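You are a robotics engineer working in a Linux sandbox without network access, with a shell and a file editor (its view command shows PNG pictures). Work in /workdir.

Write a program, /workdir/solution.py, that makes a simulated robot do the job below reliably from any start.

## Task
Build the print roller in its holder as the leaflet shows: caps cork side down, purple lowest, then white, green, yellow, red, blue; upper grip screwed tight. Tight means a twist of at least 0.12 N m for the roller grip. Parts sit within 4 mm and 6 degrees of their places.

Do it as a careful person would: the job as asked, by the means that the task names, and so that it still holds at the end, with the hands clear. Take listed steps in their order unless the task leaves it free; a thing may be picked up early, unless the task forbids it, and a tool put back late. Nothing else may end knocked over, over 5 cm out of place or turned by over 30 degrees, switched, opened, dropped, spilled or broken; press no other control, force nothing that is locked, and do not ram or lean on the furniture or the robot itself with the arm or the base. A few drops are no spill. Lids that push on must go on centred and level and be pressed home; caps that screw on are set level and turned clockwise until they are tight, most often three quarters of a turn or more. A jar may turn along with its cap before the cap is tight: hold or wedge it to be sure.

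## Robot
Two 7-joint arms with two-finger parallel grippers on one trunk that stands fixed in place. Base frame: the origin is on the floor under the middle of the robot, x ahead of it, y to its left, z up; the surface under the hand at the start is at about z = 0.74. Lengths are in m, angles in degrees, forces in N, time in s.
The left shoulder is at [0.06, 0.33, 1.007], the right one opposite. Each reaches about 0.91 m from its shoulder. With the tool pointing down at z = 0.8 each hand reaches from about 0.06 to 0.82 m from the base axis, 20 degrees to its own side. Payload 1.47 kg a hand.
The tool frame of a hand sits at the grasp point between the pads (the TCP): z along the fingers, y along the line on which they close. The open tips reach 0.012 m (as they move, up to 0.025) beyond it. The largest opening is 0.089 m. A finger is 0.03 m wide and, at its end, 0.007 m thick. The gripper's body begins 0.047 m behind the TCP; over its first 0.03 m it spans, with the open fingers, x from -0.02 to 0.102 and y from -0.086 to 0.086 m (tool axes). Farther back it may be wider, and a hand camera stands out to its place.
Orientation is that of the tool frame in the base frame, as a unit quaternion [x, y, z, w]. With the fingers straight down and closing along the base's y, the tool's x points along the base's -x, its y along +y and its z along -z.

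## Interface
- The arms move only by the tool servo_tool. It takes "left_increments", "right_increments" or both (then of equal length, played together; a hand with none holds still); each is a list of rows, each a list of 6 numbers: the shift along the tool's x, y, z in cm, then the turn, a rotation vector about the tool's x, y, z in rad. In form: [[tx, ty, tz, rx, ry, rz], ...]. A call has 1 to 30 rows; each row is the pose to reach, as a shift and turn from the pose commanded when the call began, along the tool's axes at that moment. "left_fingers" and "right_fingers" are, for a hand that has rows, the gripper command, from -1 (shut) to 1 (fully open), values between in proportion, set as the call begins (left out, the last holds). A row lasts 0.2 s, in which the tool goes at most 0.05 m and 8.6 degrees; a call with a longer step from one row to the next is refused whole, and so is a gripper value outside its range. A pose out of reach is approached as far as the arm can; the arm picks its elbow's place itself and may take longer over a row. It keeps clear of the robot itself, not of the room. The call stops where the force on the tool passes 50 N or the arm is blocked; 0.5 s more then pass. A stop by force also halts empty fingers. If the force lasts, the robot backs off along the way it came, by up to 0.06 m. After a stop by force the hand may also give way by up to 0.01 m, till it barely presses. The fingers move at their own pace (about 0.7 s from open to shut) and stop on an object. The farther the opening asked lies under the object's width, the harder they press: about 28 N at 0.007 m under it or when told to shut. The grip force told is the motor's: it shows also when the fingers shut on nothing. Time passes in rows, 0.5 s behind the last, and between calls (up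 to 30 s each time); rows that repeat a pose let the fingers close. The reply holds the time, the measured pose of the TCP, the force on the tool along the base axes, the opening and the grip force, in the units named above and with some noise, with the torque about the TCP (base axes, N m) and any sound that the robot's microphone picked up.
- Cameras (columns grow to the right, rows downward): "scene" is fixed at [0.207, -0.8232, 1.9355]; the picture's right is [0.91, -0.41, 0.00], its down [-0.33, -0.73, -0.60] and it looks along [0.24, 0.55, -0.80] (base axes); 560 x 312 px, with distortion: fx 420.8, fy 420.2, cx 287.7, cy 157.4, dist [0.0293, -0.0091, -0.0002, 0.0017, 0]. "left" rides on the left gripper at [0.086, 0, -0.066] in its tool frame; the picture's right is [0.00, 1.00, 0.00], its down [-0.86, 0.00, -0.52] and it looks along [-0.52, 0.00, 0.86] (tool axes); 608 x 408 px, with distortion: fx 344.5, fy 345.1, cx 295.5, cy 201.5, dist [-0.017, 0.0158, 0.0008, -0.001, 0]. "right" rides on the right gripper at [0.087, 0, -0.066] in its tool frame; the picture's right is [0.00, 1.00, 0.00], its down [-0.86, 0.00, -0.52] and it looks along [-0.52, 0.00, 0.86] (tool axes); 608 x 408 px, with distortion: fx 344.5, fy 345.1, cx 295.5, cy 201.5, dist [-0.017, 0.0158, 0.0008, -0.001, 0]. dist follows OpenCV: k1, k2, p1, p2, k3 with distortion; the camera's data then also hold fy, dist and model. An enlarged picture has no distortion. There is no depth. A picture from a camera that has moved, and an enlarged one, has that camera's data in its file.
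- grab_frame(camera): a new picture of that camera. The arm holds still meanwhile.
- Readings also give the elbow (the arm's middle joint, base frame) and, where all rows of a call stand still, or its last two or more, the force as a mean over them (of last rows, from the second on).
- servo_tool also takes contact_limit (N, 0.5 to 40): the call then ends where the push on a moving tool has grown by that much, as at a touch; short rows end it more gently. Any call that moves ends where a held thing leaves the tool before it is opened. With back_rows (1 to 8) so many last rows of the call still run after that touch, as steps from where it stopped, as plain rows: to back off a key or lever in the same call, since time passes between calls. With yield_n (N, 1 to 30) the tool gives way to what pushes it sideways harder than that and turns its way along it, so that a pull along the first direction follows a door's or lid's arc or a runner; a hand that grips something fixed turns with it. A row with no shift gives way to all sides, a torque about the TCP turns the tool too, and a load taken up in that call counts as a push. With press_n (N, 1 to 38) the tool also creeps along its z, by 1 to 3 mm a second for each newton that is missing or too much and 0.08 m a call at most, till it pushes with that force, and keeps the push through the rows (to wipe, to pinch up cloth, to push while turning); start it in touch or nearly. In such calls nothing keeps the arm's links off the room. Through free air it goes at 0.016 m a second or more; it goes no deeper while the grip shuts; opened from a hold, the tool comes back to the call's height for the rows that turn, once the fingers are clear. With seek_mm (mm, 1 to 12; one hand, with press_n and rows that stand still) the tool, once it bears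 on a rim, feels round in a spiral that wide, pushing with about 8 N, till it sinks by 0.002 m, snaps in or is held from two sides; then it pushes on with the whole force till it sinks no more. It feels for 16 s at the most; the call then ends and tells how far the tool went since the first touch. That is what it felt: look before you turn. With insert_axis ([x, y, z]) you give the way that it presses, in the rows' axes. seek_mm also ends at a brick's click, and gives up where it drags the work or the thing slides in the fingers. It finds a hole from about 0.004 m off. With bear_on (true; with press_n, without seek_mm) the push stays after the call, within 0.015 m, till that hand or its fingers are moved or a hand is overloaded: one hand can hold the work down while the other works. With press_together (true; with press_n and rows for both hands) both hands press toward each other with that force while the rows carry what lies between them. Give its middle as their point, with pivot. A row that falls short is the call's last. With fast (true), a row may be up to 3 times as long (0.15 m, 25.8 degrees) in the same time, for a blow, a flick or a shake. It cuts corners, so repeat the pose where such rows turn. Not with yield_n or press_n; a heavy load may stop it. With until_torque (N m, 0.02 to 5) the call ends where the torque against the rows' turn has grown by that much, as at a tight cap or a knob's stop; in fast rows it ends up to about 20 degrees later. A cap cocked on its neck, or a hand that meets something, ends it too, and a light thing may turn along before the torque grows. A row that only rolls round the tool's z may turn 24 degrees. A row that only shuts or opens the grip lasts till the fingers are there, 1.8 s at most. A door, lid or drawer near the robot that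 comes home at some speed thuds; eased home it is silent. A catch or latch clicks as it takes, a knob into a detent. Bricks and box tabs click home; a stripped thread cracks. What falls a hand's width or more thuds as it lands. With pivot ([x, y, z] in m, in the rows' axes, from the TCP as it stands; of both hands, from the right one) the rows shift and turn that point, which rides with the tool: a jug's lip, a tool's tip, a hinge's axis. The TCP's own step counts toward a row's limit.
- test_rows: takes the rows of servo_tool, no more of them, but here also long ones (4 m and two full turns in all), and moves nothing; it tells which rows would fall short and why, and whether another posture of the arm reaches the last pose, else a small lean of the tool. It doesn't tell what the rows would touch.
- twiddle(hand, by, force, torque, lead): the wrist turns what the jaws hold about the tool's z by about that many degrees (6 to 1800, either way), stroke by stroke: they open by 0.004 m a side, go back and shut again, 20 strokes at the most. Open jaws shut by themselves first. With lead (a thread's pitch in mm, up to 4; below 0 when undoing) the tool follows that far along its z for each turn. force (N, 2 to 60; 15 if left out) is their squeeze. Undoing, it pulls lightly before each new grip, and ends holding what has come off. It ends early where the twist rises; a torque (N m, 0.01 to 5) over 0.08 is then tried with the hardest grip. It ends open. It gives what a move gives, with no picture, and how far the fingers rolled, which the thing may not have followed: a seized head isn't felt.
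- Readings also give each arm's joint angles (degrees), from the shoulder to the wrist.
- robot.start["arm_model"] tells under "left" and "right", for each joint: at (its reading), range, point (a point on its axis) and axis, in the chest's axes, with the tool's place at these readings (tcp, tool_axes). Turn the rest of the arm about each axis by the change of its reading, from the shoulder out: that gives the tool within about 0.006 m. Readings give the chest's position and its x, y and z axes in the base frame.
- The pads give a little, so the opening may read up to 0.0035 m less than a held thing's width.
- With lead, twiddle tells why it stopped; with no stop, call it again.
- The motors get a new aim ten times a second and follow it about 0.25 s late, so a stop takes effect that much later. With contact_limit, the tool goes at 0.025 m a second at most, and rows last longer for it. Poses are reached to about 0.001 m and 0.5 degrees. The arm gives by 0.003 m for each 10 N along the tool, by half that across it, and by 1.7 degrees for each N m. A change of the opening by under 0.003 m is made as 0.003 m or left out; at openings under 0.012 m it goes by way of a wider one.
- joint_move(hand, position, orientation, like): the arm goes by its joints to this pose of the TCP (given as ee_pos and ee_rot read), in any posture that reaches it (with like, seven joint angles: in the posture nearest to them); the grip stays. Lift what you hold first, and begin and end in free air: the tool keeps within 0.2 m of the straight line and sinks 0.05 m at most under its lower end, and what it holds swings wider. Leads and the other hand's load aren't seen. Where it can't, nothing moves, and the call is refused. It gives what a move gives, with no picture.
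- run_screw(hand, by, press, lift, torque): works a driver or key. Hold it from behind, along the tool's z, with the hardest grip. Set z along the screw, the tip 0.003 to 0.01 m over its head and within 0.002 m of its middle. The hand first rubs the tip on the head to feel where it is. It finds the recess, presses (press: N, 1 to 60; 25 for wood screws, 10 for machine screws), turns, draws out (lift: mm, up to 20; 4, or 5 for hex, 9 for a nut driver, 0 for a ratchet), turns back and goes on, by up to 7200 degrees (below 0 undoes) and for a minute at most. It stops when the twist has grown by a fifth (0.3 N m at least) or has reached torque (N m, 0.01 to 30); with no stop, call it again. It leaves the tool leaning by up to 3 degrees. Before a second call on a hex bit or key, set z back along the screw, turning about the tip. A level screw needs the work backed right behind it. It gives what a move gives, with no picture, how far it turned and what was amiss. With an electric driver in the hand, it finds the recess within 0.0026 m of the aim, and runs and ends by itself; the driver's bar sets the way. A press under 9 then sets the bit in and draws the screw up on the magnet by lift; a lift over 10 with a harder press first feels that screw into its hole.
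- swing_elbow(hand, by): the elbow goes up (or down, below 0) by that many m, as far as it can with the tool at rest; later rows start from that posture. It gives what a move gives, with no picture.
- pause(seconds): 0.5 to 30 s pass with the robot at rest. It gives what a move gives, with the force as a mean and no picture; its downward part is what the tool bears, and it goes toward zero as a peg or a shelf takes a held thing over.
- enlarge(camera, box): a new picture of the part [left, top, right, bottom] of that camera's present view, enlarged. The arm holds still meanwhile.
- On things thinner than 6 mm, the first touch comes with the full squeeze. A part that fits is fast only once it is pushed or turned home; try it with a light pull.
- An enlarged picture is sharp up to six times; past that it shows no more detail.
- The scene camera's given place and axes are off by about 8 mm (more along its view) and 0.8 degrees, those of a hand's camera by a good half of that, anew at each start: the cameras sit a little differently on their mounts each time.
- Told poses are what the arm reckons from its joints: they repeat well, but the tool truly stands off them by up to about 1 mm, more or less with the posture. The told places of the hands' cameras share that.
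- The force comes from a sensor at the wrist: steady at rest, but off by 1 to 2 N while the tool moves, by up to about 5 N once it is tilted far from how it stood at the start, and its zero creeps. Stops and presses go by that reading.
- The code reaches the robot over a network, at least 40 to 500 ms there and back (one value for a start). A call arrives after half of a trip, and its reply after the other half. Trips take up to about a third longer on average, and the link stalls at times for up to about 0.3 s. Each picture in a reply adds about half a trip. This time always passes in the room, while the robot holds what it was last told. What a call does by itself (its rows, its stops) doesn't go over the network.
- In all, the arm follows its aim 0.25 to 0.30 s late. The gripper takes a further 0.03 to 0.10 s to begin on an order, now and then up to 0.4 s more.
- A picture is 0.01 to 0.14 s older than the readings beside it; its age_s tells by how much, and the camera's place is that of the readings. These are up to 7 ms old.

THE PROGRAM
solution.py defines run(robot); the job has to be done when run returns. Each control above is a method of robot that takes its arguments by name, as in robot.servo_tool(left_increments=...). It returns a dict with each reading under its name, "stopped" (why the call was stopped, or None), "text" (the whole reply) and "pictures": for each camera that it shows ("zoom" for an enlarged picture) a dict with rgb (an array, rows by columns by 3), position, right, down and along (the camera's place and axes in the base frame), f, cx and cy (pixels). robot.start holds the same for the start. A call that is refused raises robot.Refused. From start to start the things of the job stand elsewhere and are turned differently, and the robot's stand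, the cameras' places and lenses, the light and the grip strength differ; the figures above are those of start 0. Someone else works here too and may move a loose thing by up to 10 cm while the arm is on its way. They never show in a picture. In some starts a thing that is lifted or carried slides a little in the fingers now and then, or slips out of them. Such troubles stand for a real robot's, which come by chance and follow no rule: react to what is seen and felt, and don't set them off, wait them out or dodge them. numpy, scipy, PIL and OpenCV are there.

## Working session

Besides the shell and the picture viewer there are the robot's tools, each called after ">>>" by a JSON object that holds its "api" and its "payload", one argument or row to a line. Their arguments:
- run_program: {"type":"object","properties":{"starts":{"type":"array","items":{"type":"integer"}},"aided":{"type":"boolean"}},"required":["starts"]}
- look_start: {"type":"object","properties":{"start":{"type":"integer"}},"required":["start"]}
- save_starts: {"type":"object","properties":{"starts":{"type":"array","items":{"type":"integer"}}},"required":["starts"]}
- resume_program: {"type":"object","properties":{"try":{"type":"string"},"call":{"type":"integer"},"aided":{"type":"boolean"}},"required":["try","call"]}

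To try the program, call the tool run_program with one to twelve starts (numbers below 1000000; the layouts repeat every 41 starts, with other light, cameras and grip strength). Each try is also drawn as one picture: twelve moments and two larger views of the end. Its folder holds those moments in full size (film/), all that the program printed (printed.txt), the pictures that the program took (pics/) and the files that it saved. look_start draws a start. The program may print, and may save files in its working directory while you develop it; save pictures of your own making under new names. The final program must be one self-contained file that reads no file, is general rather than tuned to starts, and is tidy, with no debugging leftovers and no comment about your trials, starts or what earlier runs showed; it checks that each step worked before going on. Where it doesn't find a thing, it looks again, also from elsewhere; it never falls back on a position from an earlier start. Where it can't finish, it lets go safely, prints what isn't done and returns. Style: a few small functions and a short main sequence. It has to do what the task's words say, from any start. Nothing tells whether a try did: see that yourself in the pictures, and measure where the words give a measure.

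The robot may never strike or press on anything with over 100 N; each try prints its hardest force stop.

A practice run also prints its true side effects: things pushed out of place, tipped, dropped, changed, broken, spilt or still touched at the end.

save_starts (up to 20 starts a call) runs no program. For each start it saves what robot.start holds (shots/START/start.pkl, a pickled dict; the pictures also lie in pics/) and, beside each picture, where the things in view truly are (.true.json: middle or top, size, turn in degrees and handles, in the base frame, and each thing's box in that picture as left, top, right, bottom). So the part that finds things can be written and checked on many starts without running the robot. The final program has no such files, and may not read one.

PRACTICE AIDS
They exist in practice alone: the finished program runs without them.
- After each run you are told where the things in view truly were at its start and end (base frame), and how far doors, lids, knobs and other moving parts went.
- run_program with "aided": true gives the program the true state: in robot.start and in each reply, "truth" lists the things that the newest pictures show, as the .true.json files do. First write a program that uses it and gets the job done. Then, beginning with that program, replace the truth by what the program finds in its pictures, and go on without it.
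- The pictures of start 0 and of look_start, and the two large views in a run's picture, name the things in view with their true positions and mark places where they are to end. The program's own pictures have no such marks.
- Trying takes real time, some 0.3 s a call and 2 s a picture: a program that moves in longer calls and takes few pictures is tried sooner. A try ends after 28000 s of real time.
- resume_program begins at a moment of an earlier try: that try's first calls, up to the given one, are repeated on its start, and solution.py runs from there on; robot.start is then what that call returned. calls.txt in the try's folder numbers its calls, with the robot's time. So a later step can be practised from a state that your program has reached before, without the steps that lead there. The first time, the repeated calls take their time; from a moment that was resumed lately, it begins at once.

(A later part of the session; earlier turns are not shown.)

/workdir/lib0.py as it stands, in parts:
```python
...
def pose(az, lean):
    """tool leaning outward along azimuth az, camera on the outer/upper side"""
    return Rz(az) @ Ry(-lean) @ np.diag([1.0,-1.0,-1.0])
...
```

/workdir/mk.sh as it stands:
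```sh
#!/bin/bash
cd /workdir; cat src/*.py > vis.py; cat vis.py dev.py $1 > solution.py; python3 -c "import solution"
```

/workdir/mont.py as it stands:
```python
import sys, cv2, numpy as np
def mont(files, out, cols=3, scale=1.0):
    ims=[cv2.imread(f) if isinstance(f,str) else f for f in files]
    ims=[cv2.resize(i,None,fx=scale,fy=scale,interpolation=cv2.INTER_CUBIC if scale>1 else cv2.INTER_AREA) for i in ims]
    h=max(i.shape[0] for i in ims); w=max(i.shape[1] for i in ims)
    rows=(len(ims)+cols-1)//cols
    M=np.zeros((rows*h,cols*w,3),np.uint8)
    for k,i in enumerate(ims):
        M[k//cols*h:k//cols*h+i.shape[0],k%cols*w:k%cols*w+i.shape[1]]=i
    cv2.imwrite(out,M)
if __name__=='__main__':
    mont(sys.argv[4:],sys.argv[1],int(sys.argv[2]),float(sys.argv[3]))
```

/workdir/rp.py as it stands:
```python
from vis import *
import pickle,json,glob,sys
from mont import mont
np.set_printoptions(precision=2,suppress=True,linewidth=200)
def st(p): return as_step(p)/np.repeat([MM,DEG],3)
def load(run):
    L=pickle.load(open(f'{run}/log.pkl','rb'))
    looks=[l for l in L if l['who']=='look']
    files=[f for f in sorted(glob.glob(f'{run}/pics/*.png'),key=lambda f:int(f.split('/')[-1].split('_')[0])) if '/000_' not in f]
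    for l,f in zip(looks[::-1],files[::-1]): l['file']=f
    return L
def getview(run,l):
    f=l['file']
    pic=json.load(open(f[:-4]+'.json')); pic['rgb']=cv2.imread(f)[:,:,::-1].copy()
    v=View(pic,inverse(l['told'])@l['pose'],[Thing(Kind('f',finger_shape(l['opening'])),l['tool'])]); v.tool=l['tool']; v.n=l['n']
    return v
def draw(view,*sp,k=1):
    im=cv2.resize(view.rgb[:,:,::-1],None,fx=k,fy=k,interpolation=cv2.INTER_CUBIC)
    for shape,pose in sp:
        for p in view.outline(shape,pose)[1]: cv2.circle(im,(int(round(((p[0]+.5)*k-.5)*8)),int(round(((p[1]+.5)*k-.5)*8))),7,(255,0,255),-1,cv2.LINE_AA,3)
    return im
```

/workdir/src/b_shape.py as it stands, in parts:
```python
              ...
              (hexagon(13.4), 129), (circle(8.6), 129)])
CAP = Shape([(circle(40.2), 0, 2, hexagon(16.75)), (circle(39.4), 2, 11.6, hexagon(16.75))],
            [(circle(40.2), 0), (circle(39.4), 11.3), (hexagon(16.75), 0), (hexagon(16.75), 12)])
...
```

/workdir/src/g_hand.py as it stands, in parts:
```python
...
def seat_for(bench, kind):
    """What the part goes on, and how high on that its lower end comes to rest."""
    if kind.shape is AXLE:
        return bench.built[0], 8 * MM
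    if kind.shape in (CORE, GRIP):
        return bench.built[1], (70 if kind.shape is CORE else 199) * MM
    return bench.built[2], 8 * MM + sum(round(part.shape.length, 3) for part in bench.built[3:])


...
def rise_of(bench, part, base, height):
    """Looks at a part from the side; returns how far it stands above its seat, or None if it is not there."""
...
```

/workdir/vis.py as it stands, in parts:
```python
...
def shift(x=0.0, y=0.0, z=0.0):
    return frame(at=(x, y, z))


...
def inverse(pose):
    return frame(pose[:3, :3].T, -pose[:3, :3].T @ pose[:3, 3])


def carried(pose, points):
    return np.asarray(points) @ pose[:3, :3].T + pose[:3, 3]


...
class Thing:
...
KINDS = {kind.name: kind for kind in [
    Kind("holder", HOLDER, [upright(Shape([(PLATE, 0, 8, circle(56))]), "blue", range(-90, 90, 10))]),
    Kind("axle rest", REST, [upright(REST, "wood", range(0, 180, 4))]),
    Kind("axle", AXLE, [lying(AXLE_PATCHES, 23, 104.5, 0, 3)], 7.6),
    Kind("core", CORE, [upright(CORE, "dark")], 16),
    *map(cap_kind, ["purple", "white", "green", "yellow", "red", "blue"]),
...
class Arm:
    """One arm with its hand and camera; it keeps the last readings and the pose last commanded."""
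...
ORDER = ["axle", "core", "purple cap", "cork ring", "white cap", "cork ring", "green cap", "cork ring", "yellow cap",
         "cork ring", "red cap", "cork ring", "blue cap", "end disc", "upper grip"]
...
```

View /workdir/v/a.png

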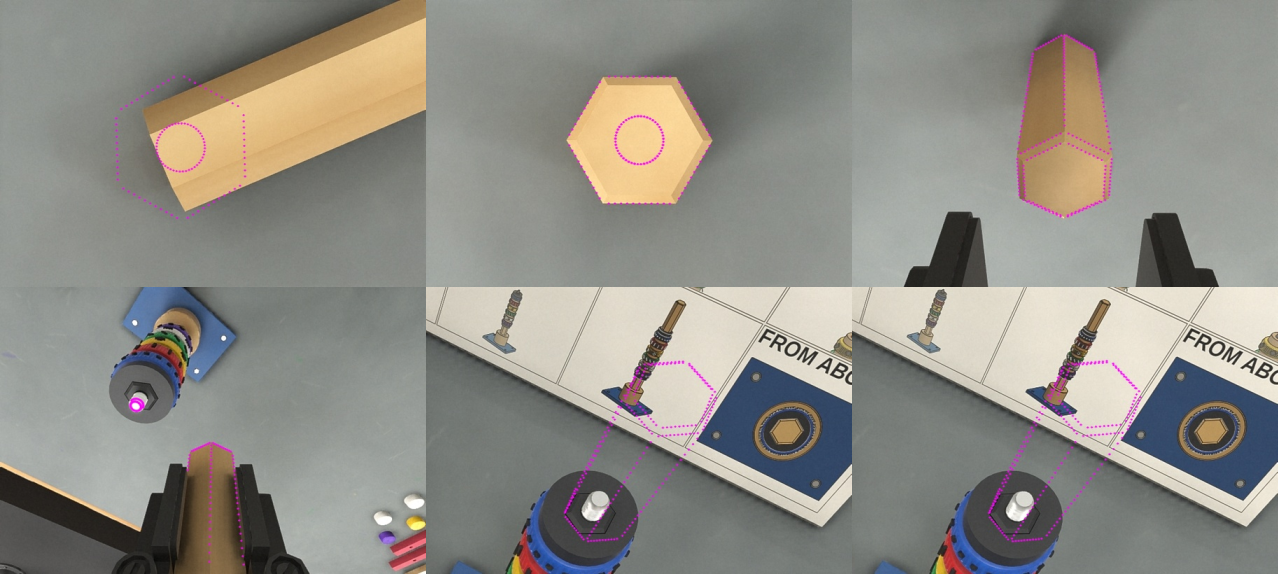

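```bash
cd /workdir && cat > stats.py <<'E'
from rp import *
import collections
D=collections.defaultdict(list)
for run in sorted(sum([glob.glob(f'runs/{a}_*') for a in sys.argv[1:]],[])):
    try: L=pickle.load(open(f'{run}/log.pkl','rb'))
    except Exception: continue
    for f in L:
        if 'share' in f and f['who']!='calibrate':
            d=st(inverse(f['pivot'])@f['pose']@inverse(f['expected'])@f['pivot'])
            D[f['who'],f['shape']].append((f['share'],*d,run[5:],f['n']))
for k,v in sorted(D.items(),key=str):
    a=np.array([x[:7] for x in v]); w=min(v)
    print(f'{k[0]:9s}{str(k[1]):10s}n={len(v):3d} share {np.percentile(a[:,0],[0,10,50]).round(2)} mean {a[:,1:].mean(0).round(1)} max {abs(a[:,1:]).max(0).round(1)} {w[-2]}#{w[-1]}')
E
python3 stats.py 022; grep -c "Arm.rock" runs/022_*/printed.txt; grep -h "^line_up" runs/022_*/printed.txt | python3 -c "
import sys,re,collections
print(collections.Counter(int(b)-int(a) for a,b in (re.search(r'\[(\d+)-(\d+)\]',l).groups() for l in sys.stdin)))"
```

```text
find_holeGRIP      n= 72 share [0.18 0.27 0.58] mean [-0.   0.  -0.1 -0.  -0.  -0.3] max [0.3 0.5 0.5 0.3 0.1 3.5] 022_start0#348
find_holeGRIP_HOLE n= 64 share [0. 0. 0.] mean [-0.  0.  0.  0. -0.  0.] max [0.1 0.1 0.2 0.  0.  0. ] 022_start8#1009
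pick     AXLE      n=  8 share [0.83 0.83 0.89] mean [ 0.3 -0.   0.1 -0.   0.1 -0. ] max [1.  0.5 0.3 0.1 0.2 0.4] 022_start6#55
pick     CAP       n= 55 share [0.5  0.59 0.77] mean [-0.  -0.  -0.   0.  -0.  -0.3] max [0.3 0.3 0.1 0.  0.  2.9] 022_start0#208
pick     CORE      n=  8 share [0.94 0.95 0.96] mean [ 0.  -0.   0.2 -0.1  0.   2. ] max [0.2 0.2 0.4 0.1 0.1 8.1] 022_start0#73
pick     DISC      n=  7 share [0.79 0.84 0.89] mean [-0.   0.1  0.  -0.  -0.  -0.4] max [0.2 0.2 0.2 0.  0.  3. ] 022_start4#310
pick     GRIP      n= 64 share [0.01 0.89 0.91] mean [ 0.2  0.   0.3 -0.  -0.   0.1] max [0.6 0.5 1.3 0.4 0.2 0.2] 022_start5#351
pick     RING      n= 37 share [0.   0.77 0.84] mean [ 0.   0.   0.3 -0.  -0.   0. ] max [0.3 0.3 0.5 0.  0.  0.2] 022_start0#266
rise_of  AXLE      n=  8 share [0.87 0.9  0.97] mean [ 0.3 -0.3  1.2  0.1  0.1 -0.4] max [0.6 0.8 1.6 0.3 0.3 1.6] 022_start4#67
rise_of  CAP       n= 54 share [0.51 0.55 0.73] mean [-0.4 -0.2 -1.2 -0.1  0.3 -0.1] max [2.4 1.7 6.1 1.1 1.6 4.8] 022_start7#155
rise_of  CORE      n=  8 share [0.86 0.88 0.93] mean [ 0.4 -0.1 -0.7 -0.1 -0.2  1.4] max [0.9 0.8 1.3 0.4 0.6 6.1] 022_start4#91
rise_of  DISC      n=  7 share [0.91 0.92 0.94] mean [ 0.3 -0.3 -1.5 -0.1 -0.1  1.3] max [0.9 0.9 2.1 0.5 0.4 5.6] 022_start3#355
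rise_of  GRIP      n= 37 share [0.1  0.13 0.3 ] mean [ 0.2 -0.4  0.7  0.1 -0.1 -0.3] max [1.5 4.1 4.6 1.7 1.2 6.2] 022_start8#724
rise_of  RING      n= 37 share [0.26 0.95 0.98] mean [ 0.1 -0.3 -0.3  0.  -0.  -0.1] max [1.8 2.8 4.  0.5 0.3 1.3] 022_start0#273
see_base HOLDER    n=  8 share [0.89 0.94 0.99] mean [-1.2 -0.  -0.1  0.   0.  -0.1] max [1.9 2.  0.1 0.1 0.  0.2] 022_start3#63
see_base None      n=101 share [0.45 0.58 0.8 ] mean [ 0.6 -0.   0.  -0.   0.1  0.2] max [1.8 1.1 0.2 0.7 0.6 5.1] 022_start4#357
see_held AXLE      n=  8 share [0.68 0.68 0.77] mean [-0.5  0.4 -0.6 -0.1  0.1  0.1] max [0.8 0.9 1.8 0.4 1.7 0.3] 022_start5#63
see_held CAP       n= 43 share [0.64 0.92 1.  ] mean [ 0.2  0.2  0.2 -0.1 -1.1 -0. ] max [1.9 0.8 2.8 0.9 2.7 1.5] 022_start8#221
see_held CORE      n=  8 share [0.85 0.86 0.91] mean [ 0.2  0.2 -0.5 -0.  -0.1 -0.2] max [0.5 0.4 0.8 0.2 0.2 0.8] 022_start4#77
see_held DISC      n=  7 share [0.95 0.96 0.97] mean [ 0.3  0.2  0.3 -0.  -0.5  0.2] max [1.2 0.6 0.7 0.3 1.  0.6] 022_start5#337
see_held GRIP      n= 63 share [0.77 0.87 0.92] mean [-0.9  0.2  0.5  0.2  1.  -0.3] max [1.9 0.6 3.  0.9 2.7 1.1] 022_start6#374
see_held RING      n= 36 share [0.87 0.92 0.96] mean [ 0.4  0.1 -0.3 -0.1 -0.7 -0.2] max [1.3 0.8 1.1 0.2 1.3 0.8] 022_start3#163
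runs/022_start0/printed.txt:2
runs/022_start1/printed.txt:2
runs/022_start3/printed.txt:1
runs/022_start4/printed.txt:2
runs/022_start5/printed.txt:2
runs/022_start6/printed.txt:2
runs/022_start7/printed.txt:1
runs/022_start8/printed.txt:2
Counter({4: 34, 8: 20, 6: 18, 5: 13, 12: 9, 10: 4, 7: 4, 13: 3, 9: 2, 11: 2})
```

```bash
cd /workdir && sed -i 's/(circle(39.4), 2, 11.6, hexagon/(circle(39.4), 2, 11.8, hexagon/' src/b_shape.py && sed -i 's/sum(round(part.shape.length, 3) for part in bench.built\[3:\])/sum(part.shape.length for part in bench.built[3:])/' src/g_hand.py && ./mk.sh && cat > t6.py <<'E'
# seated: true part and the absent next part, on the same pictures
from rp import *
import collections
D=collections.defaultdict(list)
class B: pass
for run in sorted(glob.glob('runs/022_*')):
    L=load(run); looks={l['n']:l for l in L if l['who']=='look'}
    done=set()
    fits=[f for f in L if f['who']=='rise_of']
    for f,g in zip(fits,fits[1:]):
        l=looks[f['n']]; k=len(l['built'])
        if len(looks[g['n']]['built'])!=k+1 or k>14: continue
        b=B(); b.built=[Thing(KINDS[n],p) for n,p in l['built']]; b.loose=[]
        b.look_at=lambda *a: getview(run,l)
        import vis
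        sh=[]; old=vis.fit_edges
        def spy(*a): r=old(*a); sh.append(r[1]); return r
        vis.fit_edges=spy
        for tag in('true','absent'):
            kind=KINDS[ORDER[len(b.built)-1]]; base,h=seat_for(b,kind); part=Thing(kind,base.pose@shift(z=h))
            vis.rise_of(b,part,base,h); rise=(carried(inverse(base.pose),part.pose[:3,3])[2]-h)*1000
            D[tag,kind.name.split()[-1]].append((sh[-1],rise)); b.built.append(part)
        vis.fit_edges=old
for k,v in sorted(D.items()):
    v=np.array(v); ok=abs(v[:,1])<3.5
    print(k,len(v),'share',np.percentile(v[:,0],[0,10,50,100]),'rise',np.percentile(v[:,1],[0,50,100]),'best within',v[ok,0].max(initial=0).round(2))
E
python3 t6.py
```

```text
('absent', 'cap') 44 share [0.25 0.29 0.52 0.65] rise [-6.57 -3.7   0.2 ] best within 0.58
('absent', 'core') 8 share [0.13 0.15 0.17 0.28] rise [-0.43  4.87  5.83] best within 0.28
('absent', 'disc') 7 share [0.49 0.49 0.5  0.53] rise [-4.01 -3.65 -2.51] best within 0.53
('absent', 'grip') 7 share [0.25 0.26 0.31 0.4 ] rise [-1.33  0.47  2.1 ] best within 0.4
('absent', 'ring') 36 share [0.14 0.15 0.2  0.43] rise [-3.94 -2.5   2.75] best within 0.43
('true', 'axle') 8 share [0.87 0.9  0.97 0.98] rise [0.86 1.12 1.64] best within 0.98
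('true', 'cap') 43 share [0.62 0.66 0.81 0.95] rise [-0.76  0.27  1.23] best within 0.95
('true', 'core') 8 share [0.86 0.88 0.93 0.98] rise [-1.35 -0.74  0.14] best within 0.98
('true', 'disc') 7 share [0.9  0.91 0.93 0.98] rise [-0.96 -0.35 -0.14] best within 0.98
('true', 'ring') 36 share [0.92 0.95 0.98 1.  ] rise [-0.64  0.31  1.55] best within 1.0
```

```bash
cd /workdir && ls && wc -l src/*.py && cat mk.sh && cat src/a_geom.py src/b_shape.py src/c_view.py
```

```text
E0.pkl
an1.py
b1.py
col.pkl
col.py
data.py
dev.py
dims.py
dims2.py
kin.py
lg.py
lib0.py
mk.sh
mont.py
pics
res.py
rp.py
runs
shots
solution.py
src
start0
stats.py
t1.py
t2.py
t3.py
t4.py
t5.py
t6.py
tf.py
top.py
tplan.py
tplan2.py
v
vis.py
x1.py
x_res.py
x_survey.py
   64 src/a_geom.py
  125 src/b_shape.py
  127 src/c_view.py
  172 src/d_find.py
  208 src/e_arm.py
  151 src/f_bench.py
  352 src/g_hand.py
   86 src/h_main.py
 1285 total
#!/bin/bash
cd /workdir; cat src/*.py > vis.py; cat vis.py dev.py $1 > solution.py; python3 -c "import solution"
import functools
import itertools

import cv2
import numpy as np
from scipy.optimize import least_squares
from scipy.spatial.transform import Rotation

MM = 0.001
DEG = np.pi / 180
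UP = np.array([0.0, 0.0, 1.0])


# ---------------------------------------------------------------- poses (4 x 4 matrices)

def frame(rotation=None, at=(0, 0, 0)):
    pose = np.eye(4)
    if rotation is not None:
        pose[:3, :3] = rotation
    pose[:3, 3] = at
    return pose


def shift(x=0.0, y=0.0, z=0.0):
    return frame(at=(x, y, z))


def rotation_by(vector):
    return cv2.Rodrigues(np.asarray(vector, float))[0]


def turn(axis, degrees):
    return frame(rotation_by(np.eye(3)["xyz".index(axis)] * degrees * DEG))


def nudge(step):
    """The pose of a six-vector: a shift, then a rotation vector."""
    return frame(rotation_by(step[3:]), step[:3])


def as_step(pose):
    return np.r_[pose[:3, 3], Rotation.from_matrix(pose[:3, :3]).as_rotvec()]


def inverse(pose):
    return frame(pose[:3, :3].T, -pose[:3, :3].T @ pose[:3, 3])


def carried(pose, points):
    return np.asarray(points) @ pose[:3, :3].T + pose[:3, 3]


def heading(vector):
    return np.arctan2(vector[1], vector[0]) / DEG


def wrapped(angle, period=360.0):
    return (angle + period / 2) % period - period / 2


def leaning(azimuth, lean):
    """Fingers down, leaning toward the azimuth, with the camera on the upper side."""
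    return turn("z", azimuth) @ turn("y", -lean) @ turn("x", 180)


# ---------------------------------------------------------------- shapes (drawn in mm)

def polygon(radius, corners):
    angles = np.arange(corners) * 2 * np.pi / corners
    return radius * MM * np.column_stack([np.cos(angles), np.sin(angles)])


def circle(diameter):
    return polygon(diameter / 2, 48)


def hexagon(across_flats):
    return polygon(across_flats / np.sqrt(3), 6)


def rectangle(x0, x1, y0, y1):
    return np.array([[x0, y0], [x1, y0], [x1, y1], [x0, y1]]) * MM


class Prism:
    """A convex outline drawn up along z, with or without a hole through it."""

    def __init__(self, outline, low, high, hole=None):
        self.outline, self.low, self.high = outline, low * MM, high * MM
        self.hole = None if hole is None else Prism(hole, low, high)
        sides = np.roll(outline, -1, 0) - outline
        normals = np.column_stack([sides[:, 1], -sides[:, 0], 0 * sides[:, 0]])
        normals /= np.linalg.norm(normals, axis=1, keepdims=True)
        self.limits = np.r_[(normals[:, :2] * outline).sum(1), self.high, -self.low]
        self.normals = np.vstack([normals, UP, -UP])

    def crossed(self, starts, ways):
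        """The share of each ray that runs through material."""
        rate = ways @ self.normals.T + 1e-12
        reach = (self.limits - starts @ self.normals.T) / rate
        share = np.where(rate > 0, reach, 1).min(1).clip(max=1) - np.where(rate < 0, reach, 0).max(1)
        return share.clip(0) - (self.hole.crossed(starts, ways) if self.hole else 0)

    def distance(self, points):
        beyond = points @ self.normals.T - self.limits
        aside, along = beyond[:, :-2].max(1), beyond[:, -2:].max(1)
        return np.hypot(aside.clip(0), along.clip(0)) + np.maximum(aside, along).clip(max=0)

    def long_edges(self, eye):
        corners = self.outline
        if len(corners) > 6:
            radius = np.linalg.norm(corners[0])
            aside = np.arccos(radius / max(radius, np.linalg.norm(eye[:2])))
            angles = heading(eye) * DEG + np.array([-aside, aside])
            corners = radius * np.column_stack([np.cos(angles), np.sin(angles)])
        long = self.high - self.low > 15 * MM
        return [(np.r_[c, self.low], np.r_[c, self.high]) for c in corners if long]


class Shape:
    """Prisms along z, and the rims (outline, z) that show as edges on them."""

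    def __init__(self, prisms, rims=()):
        self.prisms = [Prism(*prism) for prism in prisms]
        self.rims = [np.column_stack([outline, np.full(len(outline), z * MM)]) for outline, z in rims]
        self.length = max(prism.high for prism in self.prisms)
        self.radius = max(np.linalg.norm(prism.outline, axis=1).max() for prism in self.prisms)
        self.middle = self.length / 2 * UP

    def distance(self, points):
        return np.min([prism.distance(points) for prism in self.prisms], 0)

    def hides(self, points, eye):
        ways = eye - points
        crossed = np.max([prism.crossed(points, ways) for prism in self.prisms], 0)
        return crossed * np.linalg.norm(ways, axis=1) > 0.3 * MM

    @functools.cache
    def inner_points(self):
        points = np.mgrid[-81:82:3, -60:61:3, 3:self.length / MM:4].reshape(3, -1).T * MM
        clear = [prism.hole.distance(points) > 2 * MM for prism in self.prisms if prism.hole]
        points = points[np.all([self.distance(points) < -2 * MM] + clear, 0)]
        return points[::len(points) // 200 + 1]

    def edges(self, eye):
        """Points on the edges that show from the eye, and their directions."""
        lines = [line for rim in self.rims for line in zip(rim, np.roll(rim, -1, 0))]
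        lines += [line for prism in self.prisms for line in prism.long_edges(eye)]
        first, last = np.array(lines).transpose(1, 0, 2)
        lengths = np.linalg.norm(last - first, axis=1)
        counts = np.clip(np.round(lengths / (1.2 * MM)), 1, 24).astype(int)
        line = np.repeat(np.arange(len(counts)), counts)
        share = np.concatenate([(np.arange(n) + 1) / (n + 1) for n in counts])
        points = first[line] + share[:, None] * (last - first)[line]
        shown = ~self.hides(points, eye)
        return points[shown], ((last - first) / lengths[:, None])[line][shown]


def box(x0, x1, y0, y1, z0, z1):
    return Shape([(rectangle(x0, x1, y0, y1), z0, z1)])


def washer(outline, hole, height):
    return Shape([(outline, 0, height, hole)], itertools.product([outline, hole], [0, height]))


PLATE = rectangle(-40, 40, -60, 60)
HOLDER = Shape([(PLATE, 0, 8), (circle(52.2), 8, 45.3, hexagon(22.7))],
               [(PLATE, 0), (PLATE, 8), (circle(52.2), 8), (circle(52.2), 45.7), (hexagon(22.7), 45.2)])
HANDLE, ROD = (hexagon(22.1), 1.2, 70), (circle(7.6), 70, 199)
AXLE = Shape([HANDLE, ROD, (circle(7), 199, 208)],
             [(hexagon(22.1), 1.2), (hexagon(22.1), 70), (circle(7.6), 70), (circle(5.5), 209)])
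CORE = Shape([(circle(36.1), 0, 8), (hexagon(16), 8, 127.7), (hexagon(13.4), 127.7, 129)],
             [(circle(36.1), 0), (circle(36.1), 8), (hexagon(16), 8), (hexagon(16), 127.7),
              (hexagon(13.4), 129), (circle(8.6), 129)])
CAP = Shape([(circle(40.2), 0, 2, hexagon(16.75)), (circle(39.4), 2, 11.8, hexagon(16.75))],
            [(circle(40.2), 0), (circle(39.4), 11.3), (hexagon(16.75), 0), (hexagon(16.75), 12)])
RING = washer(circle(31.1), circle(19.25), 8)
DISC = washer(circle(36.2), hexagon(16.8), 8)
GRIP = Shape([(hexagon(22.1), 0, 68.6), (hexagon(19.1), 68.6, 70.1)],
             [(hexagon(22.1), 0), (circle(8.4), 0), (hexagon(22.1), 68.6), (hexagon(19.1), 70.1)])

REST = Shape([(rectangle(-80, 80, -25, 25), 0, 19)], [(rectangle(-80, 80, -25, 25), 5)])
BOTTLE_CAP = Shape([(circle(31), 0, 13)], [(circle(30), 12)])
TOPS = {HOLDER: HOLDER,
        AXLE: Shape([(circle(7.6), 150, 199), (circle(7), 199, 208)], [(circle(7), 207), (circle(5.5), 209)]),
        CORE: Shape([(hexagon(16), 100, 127.7), (hexagon(13.4), 127.7, 129)],
                    [(hexagon(16), 127.7), (hexagon(13.4), 129), (circle(8.6), 129)])}
GRIP_HOLE = Shape([(hexagon(22.1), 0, 1)], [(circle(8.4), 0)])

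# ---------------------------------------------------------------- fitting shapes to pictures

class View:
    """A picture without distortion, with its camera's pose and the things that stand in its way."""

    def __init__(self, picture, mount_error, screens=()):
        self.f, self.centre = picture["f"], np.array([picture["cx"], picture["cy"]])
        self.rgb = picture["rgb"]
        if "dist" in picture:
            plain = np.array([[self.f, 0, self.centre[0]], [0, self.f, self.centre[1]], [0, 0, 1]])
            lens = plain.copy()
            lens[1, 1] = picture["fy"]
            self.rgb = cv2.undistort(self.rgb, lens, np.asarray(picture["dist"], float), None, plain)
        axes = np.column_stack([picture["right"], picture["down"], picture["along"]])
        self.told = frame(Rotation.from_matrix(axes).as_matrix(), picture["position"])
        self.pose = self.told @ mount_error
        self.screens = list(screens)

    def project(self, points):
        local = carried(inverse(self.pose), points)
        return self.centre + self.f * local[..., :2] / np.maximum(local[..., 2:], 1e-3)

    def shows(self, points):
        pixels = self.project(points)
        shown = ((pixels > 4) & (pixels < np.array(self.rgb.shape[1::-1]) - 5)).all(1)
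        for thing in self.screens:
            back = inverse(thing.pose)
            shown &= ~thing.shape.hides(carried(back, points), carried(back, self.pose[:3, 3]))
        return shown

    def pixels_per_m(self, point):
        return self.f / max(carried(inverse(self.pose), point)[2], 0.02)

    def sample(self, image, pixels):
        pixels = np.asarray(pixels, np.float32)
        return cv2.remap(image, pixels[..., 0], pixels[..., 1], cv2.INTER_LINEAR,
                         borderMode=cv2.BORDER_REPLICATE)

    def outline(self, shape, pose):
        """The shape's visible edge points (in its own frame), their pixels and their normals."""
        points, ways = shape.edges(carried(inverse(pose), self.pose[:3, 3]))
        shown = self.shows(carried(pose, points))
        points, ways = points[shown], ways[shown]
        pixels = self.project(carried(pose, points))
        along = self.project(carried(pose, points + 0.1 * MM * ways)) - pixels
        along /= np.linalg.norm(along, axis=1, keepdims=True) + 1e-12
        return points, pixels, along[:, ::-1] * [1, -1]

    def smooth(self, blur):
        """The picture on a scale that evens out light and shade, and the grain of its gradient."""
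        image = cv2.GaussianBlur(np.sqrt(self.rgb.astype(np.float32) + 4), (0, 0), blur)
        grain = np.median(np.linalg.norm(image[::4, 2::4] - image[::4, :-2:4], axis=2)) / 2
        return image, max(grain, 0.004)


def best_overlap(view, shape, guesses, reach):
    """Slides each guess across the picture, up to reach, to where its edges match best."""
    scale = view.pixels_per_m(carried(guesses[0], shape.middle))
    stride = max(1.0, 0.4 * MM * scale, reach * scale / 20)
    image, grain = view.smooth(stride)
    dy, dx = np.gradient(image, axis=(0, 1))
    tensor = np.dstack([(dx * dx).sum(2), (dx * dy).sum(2), (dy * dy).sum(2)])
    span = np.arange(-int(reach * scale / stride), int(reach * scale / stride) + 1) * stride
    moves = np.array(list(itertools.product(span, span)))
    best = (-1.0, guesses[0])
    for guess in guesses:
        points, pixels, normals = view.outline(shape, guess)
        if len(points) < 8:
            continue
        xx, xy, yy = view.sample(tensor, pixels[:, None] + moves).transpose(2, 0, 1)
        nx, ny = normals[:, :1], normals[:, 1:]
        across = xx * nx * nx + 2 * xy * nx * ny + yy * ny * ny
        whole = xx + yy + (3 * grain) ** 2
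        scores = ((across / whole) ** 4 * whole ** 0.2).mean(0)
        if scores.max() > best[0]:
            depth = carried(inverse(view.pose), carried(guess, points))[:, 2].mean()
            move = view.pose[:3, :2] @ moves[scores.argmax()] * depth / view.f
            best = (scores.max(), shift(*move) @ guess)
    return best[1]


def edge_offsets(view, image, pixels, normals, window):
    """For each pixel, how far along its normal the likeliest edge lies, and how strong it is."""
    steps = np.arange(-int(window) - 2, int(window) + 3)
    along = normals[:, ::-1] * [1, -1]
    line = pixels[:, None] + steps[:, None] * normals[:, None]
    profile = np.mean([view.sample(image, line + k * along[:, None]) for k in (-1.5, 0, 1.5)], 0)
    slope = np.linalg.norm(profile[:, 2:] - profile[:, :-2], axis=2) / 2
    before, here, after = slope[:, :-2], slope[:, 1:-1], slope[:, 2:]
    peaks = np.where((here >= before) & (here > after), here, 0)
    pick = np.arange(len(pixels)), (np.sqrt(peaks) * np.exp(-(steps[2:-2] / window) ** 2)).argmax(1)
    bend = np.minimum(before[pick] - 2 * here[pick] + after[pick], -1e-9)
    fraction = np.clip((before[pick] - after[pick]) / (2 * bend), -0.5, 0.5)
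    return steps[2:-2][pick[1]] + fraction, peaks[pick]


def fit_edges(view, shape, start, expected, pivot, spread):
    """Refines a pose, held near the expected one by the spread (mm, degrees) along the pivot's axes.

    Returns the pose and the share of the shape's visible edges that the picture confirms."""
    def pose_at(step):
        return pivot @ nudge(step) @ inverse(pivot) @ expected

    spread = np.asarray(spread) * np.repeat([MM, DEG], 3)
    scale = view.pixels_per_m(carried(start, shape.middle))
    image, grain = view.smooth(max(0.8, 0.08 * MM * scale))
    step = as_step(inverse(pivot) @ start @ inverse(expected) @ pivot)
    for width in (1.6, 1.2, 0.9, 0.7, 0.5, 0.4, 0.4):
        points, pixels, normals = view.outline(shape, pose_at(step))
        if len(points) < 12:
            return start, 0.0
        window = max(2.0, width * MM * scale)
        offsets, strength = edge_offsets(view, image, pixels, normals, window)
        trust = strength ** 2 / (strength ** 2 + (4 * grain) ** 2)
        moved = [view.project(carried(pose_at(step + d), points)) for d in np.eye(6) * 1e-5]
        rates = np.column_stack([((m - pixels) * normals).sum(1) for m in moved]) / 1e-5
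        noise = max(1.0, 0.3 * MM * scale)
        change = np.zeros(6)
        for _ in range(4):
            misses = offsets - rates @ change
            weights = trust / (1 + (misses / (0.4 * window)) ** 2) ** 2 / noise ** 2
            normal = rates.T @ (rates * weights[:, None]) + np.diag(spread ** -2.0)
            change = np.linalg.solve(normal, rates.T @ (weights * offsets) - step / spread ** 2)
        step += change
    confirmed = (np.abs(misses) < max(1.0, 0.35 * MM * scale)) & (strength > 3 * grain)
    return pose_at(step), confirmed.mean()
```

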